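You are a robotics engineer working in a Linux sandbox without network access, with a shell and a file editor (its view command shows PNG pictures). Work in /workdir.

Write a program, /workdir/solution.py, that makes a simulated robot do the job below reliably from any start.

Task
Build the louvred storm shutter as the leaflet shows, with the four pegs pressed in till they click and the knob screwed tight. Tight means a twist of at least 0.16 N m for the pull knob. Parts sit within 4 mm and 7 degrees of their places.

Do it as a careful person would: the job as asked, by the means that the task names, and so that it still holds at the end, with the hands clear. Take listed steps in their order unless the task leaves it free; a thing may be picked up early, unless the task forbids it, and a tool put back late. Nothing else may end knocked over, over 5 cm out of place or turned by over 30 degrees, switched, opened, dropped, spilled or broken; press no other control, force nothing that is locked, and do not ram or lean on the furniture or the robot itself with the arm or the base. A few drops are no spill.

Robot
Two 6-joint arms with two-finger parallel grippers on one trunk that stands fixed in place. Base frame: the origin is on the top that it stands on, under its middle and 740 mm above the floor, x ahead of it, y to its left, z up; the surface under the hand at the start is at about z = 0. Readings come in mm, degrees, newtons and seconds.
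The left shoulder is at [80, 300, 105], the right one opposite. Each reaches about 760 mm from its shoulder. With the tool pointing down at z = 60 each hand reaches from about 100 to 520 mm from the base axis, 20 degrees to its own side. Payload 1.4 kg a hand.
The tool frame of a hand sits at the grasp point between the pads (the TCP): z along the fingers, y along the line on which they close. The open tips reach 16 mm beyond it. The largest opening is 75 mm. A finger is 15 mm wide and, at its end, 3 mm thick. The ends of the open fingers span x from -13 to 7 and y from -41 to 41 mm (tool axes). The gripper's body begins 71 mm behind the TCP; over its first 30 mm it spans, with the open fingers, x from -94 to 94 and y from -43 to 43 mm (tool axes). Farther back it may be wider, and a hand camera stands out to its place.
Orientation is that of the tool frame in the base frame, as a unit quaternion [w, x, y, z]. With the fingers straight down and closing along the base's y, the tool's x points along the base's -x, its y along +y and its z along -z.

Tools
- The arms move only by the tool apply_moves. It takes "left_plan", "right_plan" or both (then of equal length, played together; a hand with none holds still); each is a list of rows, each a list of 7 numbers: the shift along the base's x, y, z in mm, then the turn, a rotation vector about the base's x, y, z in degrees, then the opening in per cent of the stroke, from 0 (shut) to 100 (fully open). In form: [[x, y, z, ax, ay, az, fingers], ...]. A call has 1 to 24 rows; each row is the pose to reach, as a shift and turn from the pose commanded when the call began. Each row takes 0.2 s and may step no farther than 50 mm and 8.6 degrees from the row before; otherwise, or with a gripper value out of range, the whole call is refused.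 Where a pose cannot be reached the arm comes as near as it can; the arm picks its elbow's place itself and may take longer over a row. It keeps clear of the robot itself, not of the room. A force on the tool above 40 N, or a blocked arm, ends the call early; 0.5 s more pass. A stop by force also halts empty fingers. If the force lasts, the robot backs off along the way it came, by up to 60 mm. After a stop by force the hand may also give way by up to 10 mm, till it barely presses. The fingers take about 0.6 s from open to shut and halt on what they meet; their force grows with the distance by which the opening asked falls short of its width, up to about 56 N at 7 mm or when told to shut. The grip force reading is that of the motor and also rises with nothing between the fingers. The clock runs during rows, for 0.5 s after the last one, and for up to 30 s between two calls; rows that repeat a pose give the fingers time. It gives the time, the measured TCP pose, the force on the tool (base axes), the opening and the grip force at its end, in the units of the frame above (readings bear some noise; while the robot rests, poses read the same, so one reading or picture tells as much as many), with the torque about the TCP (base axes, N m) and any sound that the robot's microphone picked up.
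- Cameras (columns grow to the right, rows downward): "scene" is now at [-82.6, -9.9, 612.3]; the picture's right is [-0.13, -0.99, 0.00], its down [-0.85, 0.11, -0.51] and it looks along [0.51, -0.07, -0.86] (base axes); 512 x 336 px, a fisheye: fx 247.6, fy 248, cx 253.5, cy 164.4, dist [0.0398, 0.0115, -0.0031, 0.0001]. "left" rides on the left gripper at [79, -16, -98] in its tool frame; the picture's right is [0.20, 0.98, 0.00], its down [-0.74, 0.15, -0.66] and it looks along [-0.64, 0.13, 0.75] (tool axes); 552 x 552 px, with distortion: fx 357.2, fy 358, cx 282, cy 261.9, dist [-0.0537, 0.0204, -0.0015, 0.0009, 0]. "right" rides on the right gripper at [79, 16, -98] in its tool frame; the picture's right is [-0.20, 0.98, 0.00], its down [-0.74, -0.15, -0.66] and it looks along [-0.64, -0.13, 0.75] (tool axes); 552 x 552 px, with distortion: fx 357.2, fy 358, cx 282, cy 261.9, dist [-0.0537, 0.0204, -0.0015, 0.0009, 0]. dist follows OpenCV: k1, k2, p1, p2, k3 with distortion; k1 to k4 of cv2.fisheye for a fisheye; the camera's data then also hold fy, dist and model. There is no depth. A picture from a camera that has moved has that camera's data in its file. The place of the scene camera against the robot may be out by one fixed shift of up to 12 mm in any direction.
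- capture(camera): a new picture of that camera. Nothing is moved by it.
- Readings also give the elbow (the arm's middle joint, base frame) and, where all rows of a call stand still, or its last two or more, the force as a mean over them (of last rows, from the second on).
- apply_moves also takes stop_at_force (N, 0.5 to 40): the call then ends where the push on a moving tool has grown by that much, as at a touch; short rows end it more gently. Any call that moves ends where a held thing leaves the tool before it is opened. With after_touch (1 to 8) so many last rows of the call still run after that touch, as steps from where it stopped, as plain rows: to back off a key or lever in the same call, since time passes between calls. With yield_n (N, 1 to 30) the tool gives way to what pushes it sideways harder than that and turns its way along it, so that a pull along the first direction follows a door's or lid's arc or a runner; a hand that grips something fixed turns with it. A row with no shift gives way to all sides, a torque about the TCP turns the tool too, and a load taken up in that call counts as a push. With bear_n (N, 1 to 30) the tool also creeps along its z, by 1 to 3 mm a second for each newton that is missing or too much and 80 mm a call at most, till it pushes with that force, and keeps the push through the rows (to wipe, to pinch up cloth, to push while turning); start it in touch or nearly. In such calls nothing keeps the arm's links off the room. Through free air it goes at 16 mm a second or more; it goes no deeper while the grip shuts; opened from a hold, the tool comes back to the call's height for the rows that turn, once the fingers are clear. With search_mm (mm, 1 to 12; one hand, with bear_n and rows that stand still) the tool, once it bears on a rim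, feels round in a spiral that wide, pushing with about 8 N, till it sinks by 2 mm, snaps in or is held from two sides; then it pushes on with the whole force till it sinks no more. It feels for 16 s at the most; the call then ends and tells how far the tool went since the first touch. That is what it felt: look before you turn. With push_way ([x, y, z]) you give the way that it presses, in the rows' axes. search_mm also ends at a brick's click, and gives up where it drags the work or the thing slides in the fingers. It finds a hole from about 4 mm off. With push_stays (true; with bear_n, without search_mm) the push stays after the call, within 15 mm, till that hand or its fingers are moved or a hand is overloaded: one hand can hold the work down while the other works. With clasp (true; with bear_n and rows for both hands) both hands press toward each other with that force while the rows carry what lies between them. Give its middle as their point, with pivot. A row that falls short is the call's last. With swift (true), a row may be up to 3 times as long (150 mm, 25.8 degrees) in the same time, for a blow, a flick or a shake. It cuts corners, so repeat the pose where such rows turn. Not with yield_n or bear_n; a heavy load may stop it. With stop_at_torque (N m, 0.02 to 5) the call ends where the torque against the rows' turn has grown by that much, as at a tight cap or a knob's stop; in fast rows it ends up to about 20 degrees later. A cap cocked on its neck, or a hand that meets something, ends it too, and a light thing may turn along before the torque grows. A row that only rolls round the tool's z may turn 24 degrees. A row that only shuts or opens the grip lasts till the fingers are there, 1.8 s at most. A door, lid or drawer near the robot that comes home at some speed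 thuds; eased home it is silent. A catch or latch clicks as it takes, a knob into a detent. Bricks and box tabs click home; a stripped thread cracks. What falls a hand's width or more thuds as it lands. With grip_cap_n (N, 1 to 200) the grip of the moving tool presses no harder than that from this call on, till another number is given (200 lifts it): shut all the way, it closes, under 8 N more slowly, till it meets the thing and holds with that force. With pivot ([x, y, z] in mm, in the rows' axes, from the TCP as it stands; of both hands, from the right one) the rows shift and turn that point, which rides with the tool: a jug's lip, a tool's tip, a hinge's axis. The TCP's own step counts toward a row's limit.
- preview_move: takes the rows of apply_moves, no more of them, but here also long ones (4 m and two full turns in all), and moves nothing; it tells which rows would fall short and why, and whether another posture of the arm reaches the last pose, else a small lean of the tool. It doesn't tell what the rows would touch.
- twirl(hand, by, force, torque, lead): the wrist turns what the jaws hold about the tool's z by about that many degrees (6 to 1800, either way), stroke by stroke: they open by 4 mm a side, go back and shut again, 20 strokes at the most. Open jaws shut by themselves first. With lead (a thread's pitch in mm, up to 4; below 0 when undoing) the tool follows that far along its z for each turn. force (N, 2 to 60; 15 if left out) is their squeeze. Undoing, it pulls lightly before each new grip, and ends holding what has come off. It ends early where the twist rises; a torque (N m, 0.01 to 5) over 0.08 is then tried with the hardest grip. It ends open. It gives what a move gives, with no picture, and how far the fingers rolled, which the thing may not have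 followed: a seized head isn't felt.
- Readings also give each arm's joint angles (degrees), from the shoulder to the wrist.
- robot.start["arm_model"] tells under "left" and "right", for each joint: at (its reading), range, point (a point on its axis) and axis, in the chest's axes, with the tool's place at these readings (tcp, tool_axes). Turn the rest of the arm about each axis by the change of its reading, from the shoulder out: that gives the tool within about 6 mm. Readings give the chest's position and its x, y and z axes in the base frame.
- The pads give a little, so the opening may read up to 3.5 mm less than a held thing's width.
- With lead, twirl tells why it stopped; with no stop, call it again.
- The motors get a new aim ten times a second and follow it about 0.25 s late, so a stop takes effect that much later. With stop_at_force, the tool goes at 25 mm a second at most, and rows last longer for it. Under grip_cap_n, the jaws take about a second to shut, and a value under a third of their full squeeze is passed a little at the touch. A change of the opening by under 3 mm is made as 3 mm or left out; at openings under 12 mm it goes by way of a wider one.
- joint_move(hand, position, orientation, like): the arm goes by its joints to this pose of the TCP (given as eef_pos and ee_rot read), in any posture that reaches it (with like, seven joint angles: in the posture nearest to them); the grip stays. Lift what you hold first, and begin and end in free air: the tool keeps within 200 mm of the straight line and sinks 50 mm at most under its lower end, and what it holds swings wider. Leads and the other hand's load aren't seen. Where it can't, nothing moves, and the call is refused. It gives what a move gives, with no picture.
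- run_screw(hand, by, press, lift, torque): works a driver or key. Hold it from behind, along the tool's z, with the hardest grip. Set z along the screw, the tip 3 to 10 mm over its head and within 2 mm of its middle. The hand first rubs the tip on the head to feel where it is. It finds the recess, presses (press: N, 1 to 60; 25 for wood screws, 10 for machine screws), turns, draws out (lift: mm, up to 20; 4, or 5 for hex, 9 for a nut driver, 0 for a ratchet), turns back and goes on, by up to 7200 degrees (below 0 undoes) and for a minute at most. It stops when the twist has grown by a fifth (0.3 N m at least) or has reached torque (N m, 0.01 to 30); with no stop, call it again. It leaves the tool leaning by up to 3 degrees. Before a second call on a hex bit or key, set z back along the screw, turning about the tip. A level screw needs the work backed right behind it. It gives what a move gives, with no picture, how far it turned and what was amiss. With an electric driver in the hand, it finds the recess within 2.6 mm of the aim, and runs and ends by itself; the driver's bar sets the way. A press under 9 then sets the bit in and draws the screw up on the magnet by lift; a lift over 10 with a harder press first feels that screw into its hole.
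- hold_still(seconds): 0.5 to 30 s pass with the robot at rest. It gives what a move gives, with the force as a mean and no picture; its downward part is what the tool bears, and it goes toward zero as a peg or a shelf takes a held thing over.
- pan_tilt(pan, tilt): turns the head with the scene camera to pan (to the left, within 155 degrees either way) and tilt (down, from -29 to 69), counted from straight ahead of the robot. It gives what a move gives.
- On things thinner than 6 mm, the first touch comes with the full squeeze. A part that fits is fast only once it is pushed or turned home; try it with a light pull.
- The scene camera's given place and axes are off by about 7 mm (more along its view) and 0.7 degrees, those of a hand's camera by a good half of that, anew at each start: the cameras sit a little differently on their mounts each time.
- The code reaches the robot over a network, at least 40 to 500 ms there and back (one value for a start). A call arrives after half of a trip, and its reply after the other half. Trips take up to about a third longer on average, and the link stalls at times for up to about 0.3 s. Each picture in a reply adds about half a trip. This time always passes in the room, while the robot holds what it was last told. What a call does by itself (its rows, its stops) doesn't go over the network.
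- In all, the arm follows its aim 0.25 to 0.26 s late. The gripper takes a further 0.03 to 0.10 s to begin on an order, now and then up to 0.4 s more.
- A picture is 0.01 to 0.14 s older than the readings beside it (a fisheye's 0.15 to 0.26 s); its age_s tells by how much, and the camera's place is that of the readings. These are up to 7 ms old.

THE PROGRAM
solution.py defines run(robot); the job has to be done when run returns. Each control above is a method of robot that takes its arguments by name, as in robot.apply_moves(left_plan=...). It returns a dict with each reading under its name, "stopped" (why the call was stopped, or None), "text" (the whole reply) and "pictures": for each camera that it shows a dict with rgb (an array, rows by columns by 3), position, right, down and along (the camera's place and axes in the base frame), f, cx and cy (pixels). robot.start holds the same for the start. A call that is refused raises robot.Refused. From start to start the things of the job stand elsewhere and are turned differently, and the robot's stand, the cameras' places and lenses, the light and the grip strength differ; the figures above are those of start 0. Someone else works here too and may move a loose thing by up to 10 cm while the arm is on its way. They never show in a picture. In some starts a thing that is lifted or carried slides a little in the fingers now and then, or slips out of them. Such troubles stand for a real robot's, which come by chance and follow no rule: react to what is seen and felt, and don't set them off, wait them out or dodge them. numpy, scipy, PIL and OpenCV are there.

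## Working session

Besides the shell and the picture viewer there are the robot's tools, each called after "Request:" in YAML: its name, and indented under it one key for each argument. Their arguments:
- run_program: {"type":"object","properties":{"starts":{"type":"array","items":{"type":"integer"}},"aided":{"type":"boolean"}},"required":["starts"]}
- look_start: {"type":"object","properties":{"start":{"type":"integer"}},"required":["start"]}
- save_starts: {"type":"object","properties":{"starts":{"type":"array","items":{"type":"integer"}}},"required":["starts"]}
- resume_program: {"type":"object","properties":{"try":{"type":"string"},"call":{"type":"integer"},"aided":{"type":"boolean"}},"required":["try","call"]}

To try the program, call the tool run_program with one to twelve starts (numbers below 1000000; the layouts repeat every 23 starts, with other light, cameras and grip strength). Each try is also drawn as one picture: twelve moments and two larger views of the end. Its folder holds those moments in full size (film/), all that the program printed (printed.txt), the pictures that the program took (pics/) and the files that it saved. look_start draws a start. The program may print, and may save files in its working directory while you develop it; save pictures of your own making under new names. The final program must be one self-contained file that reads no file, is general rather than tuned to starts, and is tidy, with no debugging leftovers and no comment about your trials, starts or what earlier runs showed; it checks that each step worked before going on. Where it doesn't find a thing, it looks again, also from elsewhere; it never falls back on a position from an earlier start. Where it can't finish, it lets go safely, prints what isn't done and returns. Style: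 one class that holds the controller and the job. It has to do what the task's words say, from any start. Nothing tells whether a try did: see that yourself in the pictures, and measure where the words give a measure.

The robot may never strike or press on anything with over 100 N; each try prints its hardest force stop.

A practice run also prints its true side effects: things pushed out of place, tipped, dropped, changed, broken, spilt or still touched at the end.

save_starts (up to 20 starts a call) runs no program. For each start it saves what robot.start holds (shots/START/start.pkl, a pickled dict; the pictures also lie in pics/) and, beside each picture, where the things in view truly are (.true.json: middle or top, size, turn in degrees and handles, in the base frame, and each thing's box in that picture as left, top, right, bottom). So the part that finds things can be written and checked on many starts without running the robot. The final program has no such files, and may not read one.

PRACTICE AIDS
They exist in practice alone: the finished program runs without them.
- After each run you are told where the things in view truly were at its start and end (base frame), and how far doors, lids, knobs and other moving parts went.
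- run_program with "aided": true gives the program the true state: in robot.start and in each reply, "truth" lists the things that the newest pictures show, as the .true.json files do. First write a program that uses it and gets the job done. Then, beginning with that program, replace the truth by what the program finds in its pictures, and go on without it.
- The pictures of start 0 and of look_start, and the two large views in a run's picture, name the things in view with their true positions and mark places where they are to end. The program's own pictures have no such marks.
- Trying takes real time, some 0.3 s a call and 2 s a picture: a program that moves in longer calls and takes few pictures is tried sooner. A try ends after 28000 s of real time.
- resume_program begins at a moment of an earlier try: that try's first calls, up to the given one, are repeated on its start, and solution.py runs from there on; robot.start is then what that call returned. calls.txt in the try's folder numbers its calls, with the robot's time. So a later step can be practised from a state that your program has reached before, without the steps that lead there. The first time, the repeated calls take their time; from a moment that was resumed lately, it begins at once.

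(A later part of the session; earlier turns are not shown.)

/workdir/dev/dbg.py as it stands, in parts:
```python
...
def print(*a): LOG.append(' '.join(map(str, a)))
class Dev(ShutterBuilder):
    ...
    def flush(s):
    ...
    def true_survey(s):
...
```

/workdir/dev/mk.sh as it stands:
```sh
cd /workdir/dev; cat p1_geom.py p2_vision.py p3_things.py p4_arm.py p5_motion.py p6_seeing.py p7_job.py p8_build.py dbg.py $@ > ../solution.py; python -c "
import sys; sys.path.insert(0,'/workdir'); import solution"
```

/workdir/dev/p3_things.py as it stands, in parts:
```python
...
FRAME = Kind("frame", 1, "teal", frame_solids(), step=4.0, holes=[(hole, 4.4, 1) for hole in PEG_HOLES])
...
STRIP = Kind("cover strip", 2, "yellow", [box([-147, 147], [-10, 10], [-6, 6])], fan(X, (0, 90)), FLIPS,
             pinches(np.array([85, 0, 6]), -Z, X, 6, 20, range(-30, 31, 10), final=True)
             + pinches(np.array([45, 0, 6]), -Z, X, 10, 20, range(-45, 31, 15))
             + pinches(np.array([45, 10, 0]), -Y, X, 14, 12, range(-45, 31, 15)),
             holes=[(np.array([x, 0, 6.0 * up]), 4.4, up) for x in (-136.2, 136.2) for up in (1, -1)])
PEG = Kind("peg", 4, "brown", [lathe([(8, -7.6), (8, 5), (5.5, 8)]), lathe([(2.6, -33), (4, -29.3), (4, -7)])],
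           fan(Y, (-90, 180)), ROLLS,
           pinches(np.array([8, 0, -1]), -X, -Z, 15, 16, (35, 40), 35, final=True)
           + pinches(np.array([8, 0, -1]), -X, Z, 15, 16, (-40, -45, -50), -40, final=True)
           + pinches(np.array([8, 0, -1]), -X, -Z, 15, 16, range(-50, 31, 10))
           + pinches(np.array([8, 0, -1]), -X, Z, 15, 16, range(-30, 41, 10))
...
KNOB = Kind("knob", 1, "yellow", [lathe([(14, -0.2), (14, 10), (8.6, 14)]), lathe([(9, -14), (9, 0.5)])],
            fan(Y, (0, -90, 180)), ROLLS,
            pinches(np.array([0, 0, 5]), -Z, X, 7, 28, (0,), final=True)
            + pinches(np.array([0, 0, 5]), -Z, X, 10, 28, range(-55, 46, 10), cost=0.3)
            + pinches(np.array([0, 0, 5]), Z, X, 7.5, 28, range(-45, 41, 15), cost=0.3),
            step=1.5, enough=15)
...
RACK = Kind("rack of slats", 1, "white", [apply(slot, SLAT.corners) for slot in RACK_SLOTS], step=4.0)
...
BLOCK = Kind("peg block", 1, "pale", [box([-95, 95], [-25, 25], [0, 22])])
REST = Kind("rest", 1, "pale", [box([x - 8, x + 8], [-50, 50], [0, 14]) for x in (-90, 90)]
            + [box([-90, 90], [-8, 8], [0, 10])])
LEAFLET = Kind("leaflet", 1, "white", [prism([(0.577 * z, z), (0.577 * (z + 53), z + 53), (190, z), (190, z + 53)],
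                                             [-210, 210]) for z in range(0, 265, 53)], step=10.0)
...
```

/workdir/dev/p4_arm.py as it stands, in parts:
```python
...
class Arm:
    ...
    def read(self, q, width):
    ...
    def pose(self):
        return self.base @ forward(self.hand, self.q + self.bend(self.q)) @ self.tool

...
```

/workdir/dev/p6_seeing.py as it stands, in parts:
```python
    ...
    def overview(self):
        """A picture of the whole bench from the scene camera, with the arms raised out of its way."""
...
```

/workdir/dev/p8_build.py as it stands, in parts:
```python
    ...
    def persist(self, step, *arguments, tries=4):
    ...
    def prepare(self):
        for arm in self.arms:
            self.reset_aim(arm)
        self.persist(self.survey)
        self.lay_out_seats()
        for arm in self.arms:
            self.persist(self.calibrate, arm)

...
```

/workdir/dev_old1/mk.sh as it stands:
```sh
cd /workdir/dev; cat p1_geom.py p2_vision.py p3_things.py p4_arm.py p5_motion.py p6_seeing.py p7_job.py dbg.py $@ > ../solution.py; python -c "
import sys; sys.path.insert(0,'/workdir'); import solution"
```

```bash
cd /workdir/dev; cat dbg.py; cat off.py; cat t14.py; cat t15.py; cat ds.py; cat sub.py
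```

```text
# ======== development only
import pickle, time, traceback, os
np.set_printoptions(precision=2, suppress=True, linewidth=170)
_print = print; LOG = []
def print(*a): LOG.append(' '.join(map(str, a)))
class Dev(ShutterBuilder):
    n = 0; t = 0; truth = {}; store = []; texts = []; moves = []
    def take_readings(s, reply):
        s.t = reply['t']; s.last = reply; s.texts.append(reply['text'])
        return super().take_readings(reply)
    def photograph(s, arm):
        s.flush()
        data = s.robot.capture(camera=arm.hand)
        s.seen = data.get('truth', [])
        data = data['pictures'][arm.hand]
        p = Picture(data, arm.pose() @ arm.mount, s.balances.get(arm.hand)); s.balances[arm.hand] = p.balance
        s.n += 1; p.fits = []; p.tag = f'{s.n} {arm.hand[0]} t{s.t:.0f}'; s.pic = p
        s.store.append(dict(n=s.n, hand=arm.hand, data=data, pose=p.pose, balance=p.balance, width=arm.width, tool=arm.pose(), q=arm.q, meas=[]))
        return p
    def play(s, arm, aims, **o):
        q0 = arm.q
        try: return super().play(arm, aims, **o)
        finally:
            extra = [l for l in s.last['text'].split('\n') if not l.startswith(('t:', 'left_', 'right_', 'chest', 'head')) and 'joints allow' not in l]
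            s.moves.append(f"t{s.t:.1f} {arm.hand[0]} rows{len(aims)} q{arm.q.round(1)} lead{(aims[-1] - arm.q).round(1)} p{arm.pose()[:3, 3].round(1)} F{s.last[arm.hand + '_wrist_force']} w{arm.width} {' '.join(extra)}")
            if extra: print('   TEXT', s.t, extra)
    def flush(s):
        p = getattr(s, 'pic', None)
        if p is None: return
        im = np.clip(p.rgb[..., ::-1] * 1.2, 0, 255).astype(np.uint8).copy()
        for f in p.fits:
            if hasattr(f, 'marks'):
                for x, g in zip(f.marks[0], f.marks[2]):
                    cv2.circle(im, tuple(np.round(np.clip(x, -999, 999) * 8).astype(int).tolist()), 8, (0, 255, 0) if g else (0, 0, 255), -1, cv2.LINE_AA, 3)
        if not p.fisheye: im = im[::-1, ::-1].copy()
        cv2.putText(im, p.tag, (5, 24), 0, .9, (0, 255, 255), 2)
        cv2.imwrite(f'd{s.n:03d}.jpg', im); s.pic = None
    def measure(s, arm, picture, thing, doubt, **kw):
        g = thing.pose.copy(); c0 = picture.pose.copy(); t0 = time.process_time(); real = picture.fit; fits = []
        def spy(*a, **k): fits.append(real(*a, **k)); return fits[-1]
        picture.fit = spy; f = super().measure(arm, picture, thing, doubt, **kw); del picture.fit
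        b = f or max(fits, key=Fit.worth); picture.fits.append(b); name = NAMES.get(thing.shape, '?')
        s.store[-1]['meas'].append(dict(name=name, guess=g, doubt=doubt, cam=c0, fit=b.pose, ok=f is not None, count=b.count, share=b.share))
        print(f'   #{s.n} {arm.hand[0]} {name}{"*" if thing is arm.load else ""} {"ok" if f else "NO"} n{b.count} {b.share:.2f} x{len(fits)} d', gap(g, b.pose).round(1), f'{time.process_time() - t0:.1f}s')
        return f
    def settle(s, arm, goal, *a, **k):
        t = s.t; e = gap(arm.pose(), goal); ok = super().settle(arm, goal, *a, **k)
        if VERBOSE: print(f'   settle {arm.hand[0]} {ok} {s.t - t:.0f}s', e.round(1), '->', gap(arm.pose(), goal).round(1))
        return ok
    def route(s, arm, goal, room):
        t0 = time.process_time(); p = super().route(arm, goal, room)
        if VERBOSE or p is None: print(f'   route {arm.hand[0]} t{s.t:.0f}', goal.round(), None if p is None else len(p), f'{time.process_time() - t0:.1f}s')
        return p
    def true_survey(s):
        seen = {(t['name'], tuple(np.round(np.array(t['centre']) / 3))): t for t in s.robot.start['truth']}
        for arm in s.arms: s.follow(arm, [np.array([0, -40, 115, 65, 90, 0.])])
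        for az in (0, 60):
            if az:
                for arm in s.arms: s.follow(arm, [np.array([az * (1 if arm.hand == 'right' else -1), -40, 115, 65, 90, 0.])])
            for pan in (45, 0, -45) if az else (85, 0, -85):
                s.robot.pan_tilt(pan=pan, tilt=55)
                for t in s.robot.capture(camera='scene')['truth']: seen[t['name'], tuple(np.round(np.array(t['centre']) / 3))] = t
        s.robot.pan_tilt(pan=5, tilt=60)
        for t in seen.values():
            c, yaw, name = np.array(t['centre'], float), t['yaw'], t['name']
            T = shift(c) @ turn(Z * (yaw + 90)); flat = shift(-c[2] * Z) @ T
            if name == 'shutter frame': s.frame = Thing(FRAME, flat); s.things.append(s.frame)
            elif name == 'louvre slat': s.things.append(Thing(SLAT, T))
            elif name == 'slat holder': s.things.append(Thing(HOLDER, flat))
            elif name == 'bead rest': s.things.append(Thing(REST, flat))
            elif name == 'peg block': s.things.append(Thing(BLOCK, flat))
            elif name == 'leaflet': s.things.append(Thing(LEAFLET, flat))
            elif name == 'cover strip': s.things.append(Thing(STRIP, shift(c) @ turn(Z * yaw)))
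            elif name == 'pull knob': s.things.append(Thing(KNOB, T))
            elif name == 'shutter peg': s.things.append(Thing(PEG, shift(c) @ turn(Z * yaw) @ turn(Y * 90)))
        if s.frame is None:
            data = s.robot.capture(camera='scene')['pictures']['scene']; u, _, v = np.linalg.svd(np.c_[data['right'], data['down'], data['along']]); T = shift(data['position']); T[:3, :3] = u @ v
            p = Picture(data, T); P = p.on_level(np.argwhere(p.mask('teal') > .8)[:, ::-1], 35); P = P[(P[:, 0] > 100) & (P[:, 0] < 480) & (np.abs(P[:, 1]) < 600)]
            G = shift([*(np.percentile(P[:, :2], 3, 0) + np.percentile(P[:, :2], 97, 0)) / 2, 0]); f = p.fit(FRAME, G, spread(G, [30, 30, .1], [.1, .1, 5]), reach=15)
            s.frame = Thing(FRAME, f.pose); s.things.append(s.frame); print('frame', f.pose[:3, 3], f.share)
        s.truth = list(seen.values()); pickle.dump(s.truth, open('truth.pkl', 'wb'))
    survey = true_survey
NAMES = {FRAME: 'frame', SLAT: 'slat', STRIP: 'strip', PEG: 'peg', KNOB: 'knob', HOLDER: 'holder', REST: 'rest', BLOCK: 'block', LEAFLET: 'leaflet'}
VERBOSE = True
def run(robot):
    d = Dev(robot)
    try: d.build()
    except Exception: print(traceback.format_exc()[-900:])
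    d.flush(); print('END t', d.t); open('log.txt', 'w').write('\n'.join(LOG) + '\n'); _print('\n'.join(l for l in LOG if not l.startswith('  '))[-350:])
    open('moves.txt', 'w').write('\n'.join(d.moves)); open('texts.txt', 'w').write('\n\n'.join(d.texts))
    pickle.dump(d.store, open('store.pkl', 'wb'))
# offline harness: loads the dev parts
import pickle,glob,json,os,sys,time
for f in ('p1_geom','p2_vision','p3_things','p4_arm'): pass
exec(''.join(open(f'/workdir/dev/{f}.py').read() for f in ('p1_geom','p2_vision','p3_things','p4_arm','p5_motion','p6_seeing','p7_job','p8_build')))
np.set_printoptions(precision=2,suppress=True,linewidth=170)
class FakeRobot:
    Refused=KeyError
    def __init__(s,q): s.start={h+'_joint angles':np.insert(q,2,0) for h in HANDS}; s.start.update({h+'_width':75. for h in HANDS}); s.start['text']=''
def grid(ims,cols,out='/workdir/v/a.png'):
    ims=list(ims)
    H=max(i.shape[0] for i in ims);W=max(i.shape[1] for i in ims)
    ims=[cv2.copyMakeBorder(i,0,H-i.shape[0],0,W-i.shape[1],0) for i in ims]
    while len(ims)%cols: ims.append(ims[0]*0)
    cv2.imwrite(out,np.vstack([np.hstack(ims[i:i+cols]) for i in range(0,len(ims),cols)]))
def mapimage(b,pics,k=.6):
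    best=np.ones(MAP.shape[:2]); im=np.zeros(MAP.shape,np.float32)
    for p in pics:
        px=p.project(MAP+12*Z); off=np.abs(2*px/(p.size-1)-1).max(-1); u=off<best; best[u]=off[u]; im[u]=p.sample(p.rgb,px)[u]
    im=np.clip(im[...,::-1]*1.3,0,255).astype(np.uint8)
    for t in b.things:
        if t.shape in (TRUNK,FRAME): continue
        for so in t.shape.solids[:1 if t.shape is LEAFLET else 9]:
            P=(apply(t.pose,so)[:,1::-1]-MAP[0,0,1::-1])/CELL
            cv2.polylines(im,[cv2.convexHull((P*8).astype(np.int32))],True,(0,255,0) if t.shape is not PEG else (255,255,0),1,cv2.LINE_AA,3)
    c=int((b.frame.pose[1,3]+1100)/2); im=im[:,max(c-390,0):c+300]
    return cv2.resize(im[::-1,::-1],None,fx=k,fy=k,interpolation=cv2.INTER_AREA)

SH={k.name:k for k in (FRAME,SLAT,STRIP,PEG,KNOB,RACK,BLOCK,REST,LEAFLET)}; SH.update(trunk=TRUNK,wall=WALL,holder=HOLDER,battens=BATTENS,stud=STUD)
def layout(n):
    b=ShutterBuilder(FakeRobot(RAISED)); L=pickle.load(open(f'/workdir/dev/lay{n}.pkl','rb')); b.bench=L[-1][1]
    b.things=[Thing(SH[k],T) for k,T in L[:-1]]; b.frame=b.all_of(FRAME)[0]; b.lay_out_seats()
    for a in b.arms: a.errors*=0
    if b.all_of(RACK): b.unpack(b.all_of(RACK)[0])
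    return b
def chain_text(b,chain):
    o=[]
    for c in chain[1:-1]:
        if isinstance(c,Place): o.append('@')
        else:
            gs=chain[0].kind.grasps; o.append(c[0].hand[0].upper()+str(gs.index(c[1]) if c[1] in gs else 'h'))
    return '>'.join(o)
from off import *
from truth import truth
FY={0:-60,1:-360,11:-310,2:-260,3:-260,4:-260,5:-260,6:-260,14:-260,18:-260,21:-260,15:-210,7:-160,13:-160,17:-160,22:-60,20:40,12:40,8:140,10:240,16:90}
ims=[]
for f in sorted(glob.glob('/workdir/runs/*/survey.pkl'),key=lambda f:int(f.split('start')[1].split('/')[0])%23):
    s=int(f.split('start')[1].split('/')[0])
    if len(sys.argv)>1 and str(s%23) not in sys.argv[1:]: continue
    out,qs=pickle.load(open(f,'rb')); b=ShutterBuilder(FakeRobot(qs[0]))
    d=min((d for d,_ in out),key=lambda d:abs(d['along'][1])); pic=Picture(d,pose_of(d['position'],d['right'],d['along']))
    b.overview=lambda:pic; t0=time.time(); b.survey()
    F=b.frame.pose[:2,3]; off=F-[min((263,313),key=lambda x:abs(x-F[0])),FY.get(s%23,F[1])]
    tr=[t for _,x in out for t in x]+truth(s); line=f'{s%23:2d} {time.time()-t0:.0f}s dz{b.scene_error:.0f} wall{b.all_of(WALL)[0].pose[1,3]-b.frame.pose[1,3]:.0f} F{off.round()} L{len(b.all_of(LEAFLET))}'
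    for k,n in ((RACK,'slat holder'),(STRIP,'cover strip'),(PEG,'shutter peg'),(KNOB,'pull knob'),(BLOCK,'peg block'),(REST,'bead rest')):
        C=np.array([t['centre'] for t in tr if t['name']==n]+[[999,999,0]]); o=[]
        for t in b.all_of(k):
            c=apply(t.pose,[0,0,-12.5*(k is PEG)]); e=np.linalg.norm(C[:,:2]-c[:2]+off,axis=1).min(); o.append((f"{e:.0f}" if e<1000 else '')+f"/{t.score*100:.0f}")
        line+=f' {k.name[-4:]}:'+','.join(o)
    print(line,flush=True); ims.append(mapimage(b,[pic]))
    pickle.dump([(getattr(t.shape,'name',None) or {TRUNK:'trunk',WALL:'wall',HOLDER:'holder',BATTENS:'battens',STUD:'stud'}[t.shape],t.pose) for t in b.things]+[('bench',b.bench)],open(f'/workdir/dev/lay{s%23}.pkl','wb'))
grid(ims[:12],3)
from off import *
for n in map(int,sys.argv[1:]):
    b=layout(n); line=f'{n:2d}:'; t0=time.time()
    for seat in b.seats:
        parts=sorted(b.loose(seat.kind),key=lambda p:p.pose[1,3])[:1 if seat.kind is SLAT else None]
        if not parts: line+=' -'; continue
        try:
            part,chain=b.best_plan(parts,seat); line+=' '+chain_text(b,chain); part.pose=seat.home; seat.part=part
        except Setback as e:
            line+=' FAIL'+str(parts[0].pose[:2,3].round()); parts[0].pose=seat.home; seat.part=parts[0]
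        if seat.name in('slat 7','cover strip 2','peg 4'): line+=' |'
    print(line,f'{time.time()-t0:.0f}s',flush=True)
import sys,glob,cv2,numpy as np
# ds.py RUN[_startS] n1,n2,.. cols scale
run=glob.glob(f'/workdir/runs/*{sys.argv[1]}*')[0]
ns=[]
for a in sys.argv[2].split(','):
    a=[int(x) for x in a.split('-')]; ns+=range(a[0],a[-1]+1)
k=float(sys.argv[4]) if len(sys.argv)>4 else .6; cols=int(sys.argv[3]) if len(sys.argv)>3 else 3
ims=[cv2.resize(cv2.imread(f'{run}/d{n:03d}.jpg'),None,fx=k,fy=k,interpolation=cv2.INTER_AREA) for n in ns]
H=max(i.shape[0] for i in ims);W=max(i.shape[1] for i in ims)
ims=[cv2.copyMakeBorder(i,0,H-i.shape[0],0,W-i.shape[1],0) for i in ims]
while len(ims)%cols: ims.append(ims[0]*0)
cv2.imwrite('/workdir/v/a.png',np.vstack([np.hstack(ims[i:i+cols]) for i in range(0,len(ims),cols)]))
def sub(f,a,b):
    f='/workdir/dev/'+f; s=open(f).read(); assert a in s,(f,a[:80]); open(f,'w').write(s.replace(a,b))
```

```bash
cd /workdir/dev; python - <<'E'
s=open('dbg.py').read()
a=s.index('    def true_survey(s):'); b=s.index('NAMES =')
s=s[:a]+'''    def overview(s):
        s.flush(); p = super().overview(); s.n += 1; p.fits = []; p.tag = f'{s.n} scene t{s.t:.0f}'; s.pic = p
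        return p
    def survey(s):
        super().survey()
        print('  survey', [(name_of(t.shape), t.pose[:2, 3].round().tolist()) for t in s.things if t.shape in (FRAME, STRIP, PEG, KNOB, RACK, BLOCK, REST, LEAFLET)])
    def best_plan(s, parts, seat):
        t0 = time.process_time(); part, chain = super().best_plan(parts, seat)
        gs = seat.kind.grasps
        print('  plan', '>'.join('@' + str(c.pose[:2, 3].round()) if isinstance(c, Place) else c[0].hand[0].upper() + str(gs.index(c[1]) if c[1] in gs else 'h') for c in chain), f't{s.t:.0f} {time.process_time() - t0:.1f}s')
        return part, chain
    def forget(s, part):
        print('  forget', part.shape.name, part.pose[:3, 3].round()); super().forget(part)
    def look_at(s, point, distance, target=None):
        print('  look_at', point.round(), target and target.shape.name); super().look_at(point, distance, target)
def name_of(shape): return getattr(shape, 'name', '?')
'''+s[s.index('VERBOSE = True'):]
s=s.replace("NAMES.get(thing.shape, '?')","name_of(thing.shape)").replace("VERBOSE = True","VERBOSE = False")
open('dbg.py','w').write(s)
E
cat > x11.py <<'E'
class Dev(Dev):
    def build(s):
        s.prepare()
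        for seat in s.seats[7:]:
            print(seat.name, f't{s.t:.0f}')
            s.persist(s.fill, seat, tries=2)
E
sh mk.sh x11.py; ls /workdir/runs | tail -5; ls /workdir/start0/pics
```

```text
017_start44
017_start45
018_start16
019_start16
020_start16
000_left.json
000_left.png
000_right.json
000_right.png
000_scene.json
000_scene.png
```

View /workdir/start0/pics/000_scene.png

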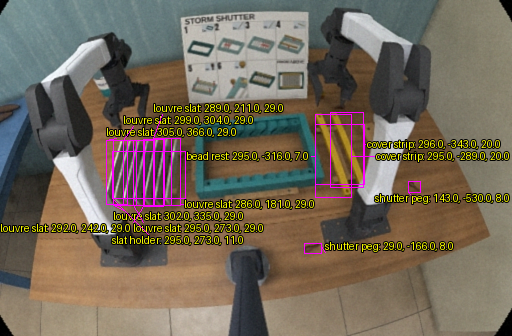

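Request:
run_program:
  starts: [16]

```text
start 16: the program ran to its end; ended at 321 s after 167 calls; force stops 0; side effects: shutter bead0 is still touched; picture: runs/021_start16/film.png
truly, at the start (base frame, mm): louvre slat middle [369.0, 521.0, 29.0], turned -114.0 degrees; louvre slat middle [356.0, 492.0, 29.0], turned -114.0 degrees; louvre slat middle [344.0, 464.0, 29.0], turned -114.0 degrees; louvre slat middle [331.0, 436.0, 29.0], turned -114.0 degrees; louvre slat middle [318.0, 407.0, 29.0], turned -114.0 degrees; louvre slat middle [306.0, 379.0, 29.0], turned -114.0 degrees; louvre slat middle [293.0, 351.0, 29.0], turned -114.0 degrees; cover strip middle [286.0, -169.0, 20.0], turned -3.0 degrees; cover strip middle [283.0, -223.0, 20.0], turned -3.0 degrees; shutter peg middle [261.0, -411.0, 8.0], turned 129.0 degrees; shutter peg middle [495.0, -276.0, 8.0], turned -51.0 degrees; shutter peg middle [432.0, -320.0, 8.0], turned -15.0 degrees; shutter peg middle [468.0, -95.0, 8.0], turned 154.0 degrees; pull knob middle [487.0, -390.0, 14.0], turned 19.0 degrees; peg block middle [293.0, -295.0, 11.0], turned -90.0 degrees; bead rest middle [285.0, -196.0, 7.0], turned -93.0 degrees
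truly, at the end (base frame, mm): louvre slat middle [369.0, 521.0, 29.0], turned -114.0 degrees; louvre slat middle [356.0, 492.0, 29.0], turned -114.0 degrees; louvre slat middle [344.0, 464.0, 29.0], turned -114.0 degrees; louvre slat middle [331.0, 436.0, 29.0], turned -114.0 degrees; louvre slat middle [318.0, 407.0, 29.0], turned -114.0 degrees; louvre slat middle [306.0, 379.0, 29.0], turned -114.0 degrees; louvre slat middle [293.0, 351.0, 29.0], turned -114.0 degrees; cover strip middle [406.0, 86.0, 111.0], turned 90.0 degrees; cover strip middle [283.0, -223.0, 20.0], turned -3.0 degrees; shutter peg middle [261.0, -411.0, 8.0], turned 129.0 degrees; shutter peg middle [468.0, -95.0, 8.0], turned 154.0 degrees; shutter frame middle [313.0, 90.0, 30.0], turned -90.0 degrees; slat holder middle [331.0, 436.0, 11.0], turned -114.0 degrees; bead rest middle [285.0, -196.0, 7.0], turned -93.0 degrees; leaflet middle [692.0, 109.0, 133.0], turned -79.0 degrees; peg block middle [293.0, -295.0, 11.0], turned -90.0 degrees
~~~~~~~~~~~~~~~~~~^^^^^^^^^^^^^^^^^
  File "solution.py", line 1593, in lay_strip
    self.line_up(arm, shift(Z * 14) @ home, 2)
    ~~~~~~~~~~~~^^^^^^^^^^^^^^^^^^^^^^^^^^^^^^
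  File "solution.py", line 1548, in line_up
    raise Setback(f"the {arm.load.shape.name} does not line up")
<run_path>.Setback: the cover strip does not line up

END t 320.4
```

```bash
cd /workdir/runs/021_start16; cut -c1-170 log.txt | head -120
```

```text
  survey [('leaflet', [609.0, 94.0]), ('frame', [321.0, 94.0]), ('cover strip', [304.0, -170.0]), ('cover strip', [312.0, -226.0]), ('peg', [442.0, -304.0]), ('peg', [280
   #2 l frame ok n659 0.99 x1 d [ 3.1 -0.9  0.3  1.7 -4.  -2.4] 0.3s
   #3 l frame ok n715 0.93 x1 d [-2.6 -3.4  1.9 -0.3  0.1 -0.1] 0.2s
   #4 l frame ok n806 0.93 x1 d [ 0.9 -2.5  3.7 -0.9  0.4  0.1] 0.1s
   #5 r frame ok n812 0.97 x1 d [ -9.6 -20.6 -11.8  -2.5   1.4   1.2] 0.3s
   #6 r frame ok n764 0.91 x1 d [-0.2  1.8  2.9  0.4  0.1 -0.1] 0.2s
   #7 r frame ok n695 0.88 x1 d [ 4.2  1.   3.9  0.3 -0.1 -0.2] 0.2s
cover strip 1 t89
  look_at [ 312. -226.    6.] cover strip
   #8 r frame ok n413 0.93 x1 d [ 0.9  0.2 -1.9 -0.5 -0.   0. ] 0.2s
  forget cover strip [ 312. -226.    6.]
   #8 r cover strip ok n149 0.80 x17 d [-0.2 -1.7 15.7 -6.5  0.3  0.2] 1.1s
  look_at [ 304. -170.    6.] cover strip
   #9 r frame ok n492 0.95 x1 d [-1.9  1.5  0.1  0.1  0.1  0.2] 0.2s
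  forget cover strip [ 304. -170.    6.]
  forget peg [ 472. -100.    8.]
   #9 r cover strip ok n267 0.77 x17 d [-2.1 -0.6  3.7 -0.3 -0.1  0.3] 0.8s
   #9 r peg ok n84 0.95 x1 d [-1.  -0.2 -0.2  0.6 -0.2 -2.9] 0.0s
  plan @[ 307. -168.]>R1>@[410.  94.] t100 0.0s
   #10 r cover strip ok n158 0.61 x15 d [-1.3  2.5 -0.3 -2.1  0.4 -0. ] 1.1s
   #11 r cover strip ok n146 0.61 x6 d [-0.   1.2  0.4 -0.4  0.1 -0. ] 0.3s
   #12 r cover strip* ok n121 0.79 x6 d [-0.6 -0.4 -3.3  0.1  0.7 -0.5] 0.4s
  plan @[ 304. -166.]>Rh>@[410.  94.] t129 0.0s
   #13 r cover strip* ok n123 0.81 x1 d [ 0.1  0.1 -0.8 -0.5 -0.  -0.1] 0.1s
   #13 r frame ok n352 0.83 x1 d [-2.1  0.9  0.6  0.   0.4  0.1] 0.2s
  miss 20.6 [  0.27   3.31 -16.89   1.31  -0.1    0.47]
   #14 r cover strip* ok n120 0.79 x6 d [-0.1 -0.5  0.2 -0.1  0.1  0. ] 0.3s
   #14 r frame ok n342 0.90 x1 d [-0.9 -0.3 -0.4 -0.   0.2  0. ] 0.2s
  miss 4.5 [ 1.42  0.95  2.93  0.33 -0.4  -0.24]
   #15 r cover strip* ok n121 0.79 x6 d [-0.1 -0.4 -0.  -0.   0.   0.1] 0.3s
   #15 r frame ok n347 0.90 x1 d [-0.2  0.1  0.2  0.   0.   0. ] 0.1s
  miss 10.2 [ -0.07  -0.11 -10.18  -0.     0.06  -0.05]
   #16 r cover strip* ok n123 0.79 x6 d [-0.1 -0.3  0.  -0.   0.1  0. ] 0.3s
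   #16 r frame ok n330 0.92 x1 d [-0.3  0.7  0.9  0.1 -0.   0. ] 0.2s
  miss 1.2 [-0.1   0.74 -0.69  0.06  0.01 -0.1 ]
  short 0.5
  lowered [ 0.18  0.88  9.71  0.5  -0.78 -0.27]
   #17 r cover strip* ok n127 0.81 x1 d [ 0.2 -0.6 -2.3 -1.5 -0.  -0.1] 0.1s
   #17 r frame ok n308 0.92 x1 d [-0.6 -0.5 -0.7 -0.1  0.1 -0. ] 0.2s
  miss 11.0 [-0.78 -0.65 -8.35  0.94  0.97  0.34]
   #18 r cover strip* ok n122 0.72 x6 d [-0.5 -0.  -3.1 -2.1  0.2  0.4] 0.3s
   #18 r frame ok n308 0.88 x1 d [ 0.4 -0.3 -0.4 -0.1 -0.1  0. ] 0.2s
  miss 9.6 [-0.14 -1.27 -5.57  1.52  0.17 -0.08]
   #19 r cover strip* ok n127 0.72 x6 d [-0.4 -0.7 -2.2 -1.4  0.2  0.3] 0.3s
   #19 r frame ok n336 0.94 x1 d [ 0.7  0.  -0.1 -0.  -0.1 -0. ] 0.2s
  miss 8.5 [ 0.22 -0.43 -6.43  0.76  0.42 -0.31]
   #20 r cover strip* ok n128 0.72 x6 d [-0.4 -0.2 -2.6 -1.7  0.2  0.3] 0.3s
   #20 r frame ok n325 0.91 x1 d [ 0.7 -0.2 -0.3 -0.  -0.1 -0. ] 0.1s
  miss 8.6 [ 0.18 -0.78 -6.    0.94  0.45 -0.28]
   #21 r cover strip* ok n126 0.71 x6 d [-0.3  0.  -2.6 -1.7  0.2  0.3] 0.4s
   #21 r frame ok n340 0.91 x1 d [-0.1 -0.  -0.7 -0.1 -0.   0. ] 0.1s
  miss 8.2 [-0.   -0.75 -5.55  0.98  0.15 -0.27]
SETBACK the cover strip does not line up
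  plan @[414.  90.]>Rh>@[410.  94.] t233 0.0s
   #22 r cover strip* ok n132 0.74 x6 d [-0.3  0.1 -2.4 -1.5  0.2  0.2] 0.3s
   #22 r frame ok n328 0.92 x1 d [-0.8 -0.2 -0.3 -0.   0.2 -0.1] 0.1s
  miss 19.5 [ -4.06   2.63 -12.49   2.3    1.02  -0.52]
   #23 r cover strip* ok n125 0.70 x6 d [-0.   0.6  0.4  0.3  0.1  0. ] 0.3s
   #23 r frame NO n112 0.34 x2 d [ 0.2 -0.3 -0.6 -0.1 -0.  -0. ] 0.4s
  miss 5.1 [-4.49  1.16  0.82  0.28  1.23 -0.02]
   #24 r cover strip* ok n120 0.67 x6 d [ 0.1 -0.  -0.1 -0.1  0.  -0.1] 0.2s
   #24 r frame ok n347 0.88 x1 d [ 0.2 -0.2  0.6  0.1 -0.1  0. ] 0.1s
  miss 1.6 [-0.21  0.2   0.93  0.14 -0.07  0.27]
   #25 r cover strip* ok n122 0.69 x6 d [ 0.   0.2  0.1  0.2  0.  -0. ] 0.3s
   #25 r frame ok n317 0.87 x1 d [ 0.2 -0.1  0.3  0.1  0.  -0.1] 0.1s
  miss 10.7 [-1.49  0.48 -9.97 -0.19  0.12  0.19]
   #26 r cover strip* ok n121 0.68 x6 d [ 0.1 -0.3  0.1 -0.2  0.  -0.1] 0.3s
   #26 r frame ok n318 0.78 x2 d [-0.3  0.1  0.3  0.   0.   0.1] 0.2s
  miss 3.8 [-2.47  0.98 -2.17  0.38  0.45  0.33]
   #27 r cover strip* ok n124 0.70 x6 d [ 0.  -0.2  0.1  0.   0.  -0. ] 0.2s
   #27 r frame ok n369 0.86 x1 d [ 0.7  0.1 -0.2  0.   0.  -0.2] 0.1s
  miss 2.0 [ 1.5   0.69  0.76  0.11 -0.38 -0.01]
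   #28 r cover strip* ok n128 0.72 x6 d [ 0.  -0.1 -0.2 -0.2  0.  -0. ] 0.3s
   #28 r frame ok n361 0.85 x1 d [-0.3  0.5  0.5  0.1  0.  -0. ] 0.2s
  miss 3.0 [ 0.75  1.02  1.71  0.29 -0.17 -0.22]
   #29 r cover strip* ok n128 0.72 x6 d [-0.2  0.1 -0.7 -0.2  0.1  0.2] 0.4s
   #29 r frame ok n274 0.87 x1 d [-0.9 -0.2 -0.7 -0.1  0.1  0. ] 0.2s
  miss 8.6 [-5.24 -3.31 -4.02 -0.76  1.2  -0.14]
SETBACK the cover strip does not line up
Traceback (most recent call last):
  File "solution.py", line 1812, in run
    try: d.build()
         ~~~~~~~^^
  File "solution.py", line 1822, in build
    s.persist(s.fill, seat, tries=2)
    ~~~~~~~~~^^^^^^^^^^^^^^^^^^^^^^^
  File "solution.py", line 1718, in persist
    return step(*arguments)
  File "solution.py", line 1713, in fill
    {SLAT: self.insert_slat, STRIP: self.lay_strip, PEG: self.fit_peg, KNOB: self.screw_knob}[seat.kind](arm, seat, goal)
    ~~~~~~~~~~~~~~~~~~~~~~~~~~~~~~~~~~~~~~~~~~~~~~~~~~~~~~~~~~~~~~~~~~~~~~~~~~~~~~~~~~~~~~~~~~~~~~~~~~~~^^^^^^^^^^^^^^^^^
  File "solution.py", line 1593, in lay_strip
    self.line_up(arm, shift(Z * 14) @ home, 2)
    ~~~~~~~~~~~~^^^^^^^^^^^^^^^^^^^^^^^^^^^^^^
  File "solution.py", line 1548, in line_up
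    raise Setback(f"the {arm.load.shape.name} does not line up")
<run_path>.Setback: the cover strip does not line up

END t 320.4
```

```bash
cd /workdir/dev; python ds.py 021 8-13,16,17,21 3 0.75; grep -n "" /workdir/runs/021_start16/moves.txt | sed -n '28,62p' | cut -c1-190
```

```text
28:t150.3 r rows3 q[ 38.5  39.7  58.6  71.3  73.6 -51.6] lead[-0.3 -2.  -1.1  0.8  0.8  0.7] p[410.9   7.8  88.6] F[-0.7, -0.8, -4.2] w19.0 
29:t151.8 r rows3 q[ 38.5  39.7  58.7  71.2  73.4 -51.7] lead[-0.3 -2.2  0.8 -1.3 -1.1 -0.6] p[410.6   7.7  88.4] F[3.7, 4.1, 0.2] w19.0 
30:t153.2 r rows2 q[ 38.5  39.6  58.9  71.   73.4 -51.7] lead[-0.3 -2.2  0.7 -1.2 -1.1 -0.7] p[410.6   7.8  88.3] F[9.1, 6.5, 1.9] w19.0 
31:t154.6 r rows2 q[ 38.5  39.6  58.7  71.1  73.4 -51.8] lead[-0.3 -2.2 -1.1  0.9 -1.1 -0.7] p[411.1   8.1  88.9] F[0.8, 1.3, -2.9] w19.0 
32:t155.9 r rows2 q[ 38.5  39.5  58.7  71.1  73.4 -51.8] lead[-0.3 -2.2 -1.1  1.  -1.1 -0.7] p[411.1   8.1  89.7] F[2.1, 2.2, -3.2] w19.0 
33:t158.6 r rows3 q[ 38.5  39.3  61.   69.1  73.4 -51.8] lead[-0.3 -2.2  1.1 -1.7 -1.1 -0.7] p[410.7   7.6  81.2] F[8.6, 6.3, 2.4] w19.0 
34:t159.9 r rows2 q[ 38.5  39.2  61.3  68.6  73.4 -51.8] lead[-0.3 -2.1  1.1 -1.6 -1.1 -0.7] p[411.4   8.3  80.8] F[8.0, 6.0, 2.0] w19.0 
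35:t161.2 r rows2 q[ 38.5  39.2  61.9  68.3  73.4 -51.8] lead[-0.3 -2.1  0.6 -1.3 -1.1 -0.7] p[410.6   7.6  78. ] F[7.7, 6.7, 1.8] w19.0 
36:t162.6 r rows2 q[ 38.5  38.9  61.7  68.4  73.4 -51.8] lead[-0.3 -1.8 -1.3  1.1 -1.1 -0.7] p[411.   8.  81.] F[1.7, 2.6, -1.5] w19.0 
37:t164.2 r rows3 q[ 38.5  39.4  61.1  68.9  73.4 -51.8] lead[-0.3  1.1 -0.9  0.8 -1.1 -0.7] p[411.1   8.1  80.7] F[-8.8, -5.7, -2.9] w19.0 
38:t165.5 r rows2 q[ 38.5  39.3  61.3  68.7  73.4 -51.8] lead[-0.3  1.2  0.9 -1.5 -1.1 -0.7] p[411.    8.   80.9] F[0.2, 0.1, 2.7] w19.0 
39:t168.0 r rows2 q[ 38.8  39.3  61.9  68.2  73.4 -51.7] lead[ 0.3  1.2  0.5 -1.2 -1.1  0.9] p[411.4   7.   77.6] F[-0.6, -1.9, 0.3] w19.0 
40:t169.4 r rows2 q[ 38.8  39.3  61.9  68.3  73.4 -51.7] lead[ 0.6  1.2 -1.5  1.  -1.1  1. ] p[411.2   6.9  77.2] F[-3.0, -4.4, -0.4] w19.0 
41:t170.8 r rows2 q[ 38.8  39.4  61.7  68.4  73.4 -51.4] lead[ 0.6  1.1 -1.6  1.1 -1.1  0.8] p[411.2   7.2  77.4] F[-6.7, -6.0, -3.8] w19.0 
42:t172.3 r rows3 q[ 39.1  39.2  60.9  68.8  73.3 -51.5] lead[ 0.4 -2.1 -0.9  0.8 -1.  -0.7] p[410.5  10.3  81.9] F[-1.1, -1.2, -4.2] w19.0 
43:t174.0 r rows3 q[ 38.8  39.2  61.1  68.6  73.5 -51.7] lead[-0.3 -2.1  1.  -1.4  0.9 -0.6] p[410.2  10.5  81.4] F[7.0, 5.5, 1.2] w19.0 
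44:t175.3 r rows2 q[ 38.7  39.2  61.1  68.6  73.6 -51.9] lead[-0.5 -2.1  1.3 -1.5  0.9 -0.4] p[411.1   9.7  81.4] F[5.4, 5.3, 0.8] w19.0 
45:t178.0 r rows9 q[ 38.7  38.   64.7  65.4  73.8 -51.1] lead[-0.5 -1.   1.1 -1.6  0.7  0.4] p[410.6   8.9  74.8] F[7.3, 6.5, 4.3] w19.0 
46:t180.7 r rows4 q[ 38.3  37.8  65.7  64.5  72.5 -51.3] lead[-0.6  1.6  2.2 -2.4 -1.4 -1. ] p[410.8   9.2  74. ] F[2.4, 2.3, 9.9] w19.0 
47:t182.1 r rows2 q[ 38.1  37.7  66.   64.2  72.  -51.5] lead[-0.5  2.   2.1 -2.3 -1.1 -1.2] p[411.1   9.1  73.5] F[2.9, 3.0, 11.0] w19.0 
48:t183.7 r rows3 q[ 38.1  37.7  66.   64.2  72.1 -51.5] lead[-0.5  2.2  2.3 -2.5  0.9 -1.4] p[411.    9.2  73.5] F[-1.1, -0.1, 9.4] w19.0 
49:t185.0 r rows2 q[ 38.1  37.7  66.   64.1  72.1 -51.5] lead[-0.5  2.4  2.5 -2.7  1.1 -1.5] p[411.3   9.5  73.6] F[-0.1, 1.3, 11.6] w19.0 
50:t186.4 r rows2 q[ 38.1  37.7  66.   64.1  72.1 -51.5] lead[-0.5  2.5  2.5 -2.9  1.2 -1.7] p[411.3   9.5  73.6] F[-0.9, 0.7, 10.1] w19.0 
51:t187.7 r rows2 q[ 38.1  37.7  66.   64.1  72.2 -51.5] lead[-0.5  2.5  2.5 -3.1  1.2 -1.9] p[411.5   9.3  73.6] F[0.8, 1.4, 11.1] w19.0 
52:t190.8 r rows5 q[ 37.6  35.4  69.9  60.7  70.5 -52.2] lead[-0.7 -1.   1.8 -2.9 -0.9 -1.2] p[410.6   9.   73.9] F[6.3, 6.0, 5.1] w19.0 
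53:t192.8 r rows5 q[ 37.6  35.4  70.2  60.3  70.7 -51.5] lead[-0.7  2.9  1.5 -2.4  1.   0.7] p[410.6   9.1  73.5] F[-1.7, 1.0, 9.6] w19.0 
54:t194.3 r rows3 q[ 37.6  35.7  69.6  60.8  70.7 -51.4] lead[-0.7  2.7 -0.8  0.7  1.   0.6] p[410.9   9.4  73.5] F[-7.8, -4.6, 2.7] w19.0 
55:t196.1 r rows4 q[ 37.6  35.7  69.8  60.6  70.7 -51.6] lead[-0.8  2.7  1.7 -2.7  1.  -1.7] p[410.8   9.3  72.9] F[-3.1, 1.1, 9.7] w19.0 
56:t197.4 r rows2 q[ 37.6  35.7  69.8  60.6  70.7 -51.6] lead[-0.9  2.7  1.9 -2.7  1.  -1.7] p[410.8   9.3  72.9] F[-2.0, 1.0, 11.0] w19.0 
57:t198.8 r rows2 q[ 37.5  35.6  69.8  60.6  70.7 -51.6] lead[-0.8  2.8  1.9 -2.7  1.  -1.7] p[411.4   8.7  73.7] F[0.2, 2.7, 11.0] w19.0 
58:t201.6 r rows4 q[ 37.2  34.3  72.1  58.4  69.5 -51.3] lead[-0.9 -0.8  1.7 -2.7 -0.7  0.7] p[410.4   8.9  73.1] F[5.5, 4.9, 5.0] w19.0 
59:t203.3 r rows4 q[ 37.2  34.4  72.1  58.4  69.7 -51.2] lead[-0.9  2.7  1.7 -2.7  1.1  0.6] p[410.5   8.9  73.2] F[-1.9, 0.9, 9.5] w19.0 
60:t204.7 r rows2 q[ 37.2  34.4  72.1  58.4  69.7 -51.2] lead[-0.9  2.9  1.7 -2.7  1.2  0.6] p[410.5   8.9  73.2] F[-1.8, 0.4, 10.6] w19.0 
61:t206.0 r rows2 q[ 37.1  34.4  72.1  58.4  69.6 -51.2] lead[-0.8  2.9  1.7 -2.7  1.4  0.6] p[410.9   8.5  73.3] F[-0.5, 0.1, 10.3] w19.0 
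62:t207.3 r rows2 q[ 37.1  34.4  72.1  58.4  69.6 -51.2] lead[-0.8  2.9  1.7 -2.7  1.5  0.6] p[410.9   8.5  73.3] F[-2.3, -0.1, 10.2] w19.0 
```

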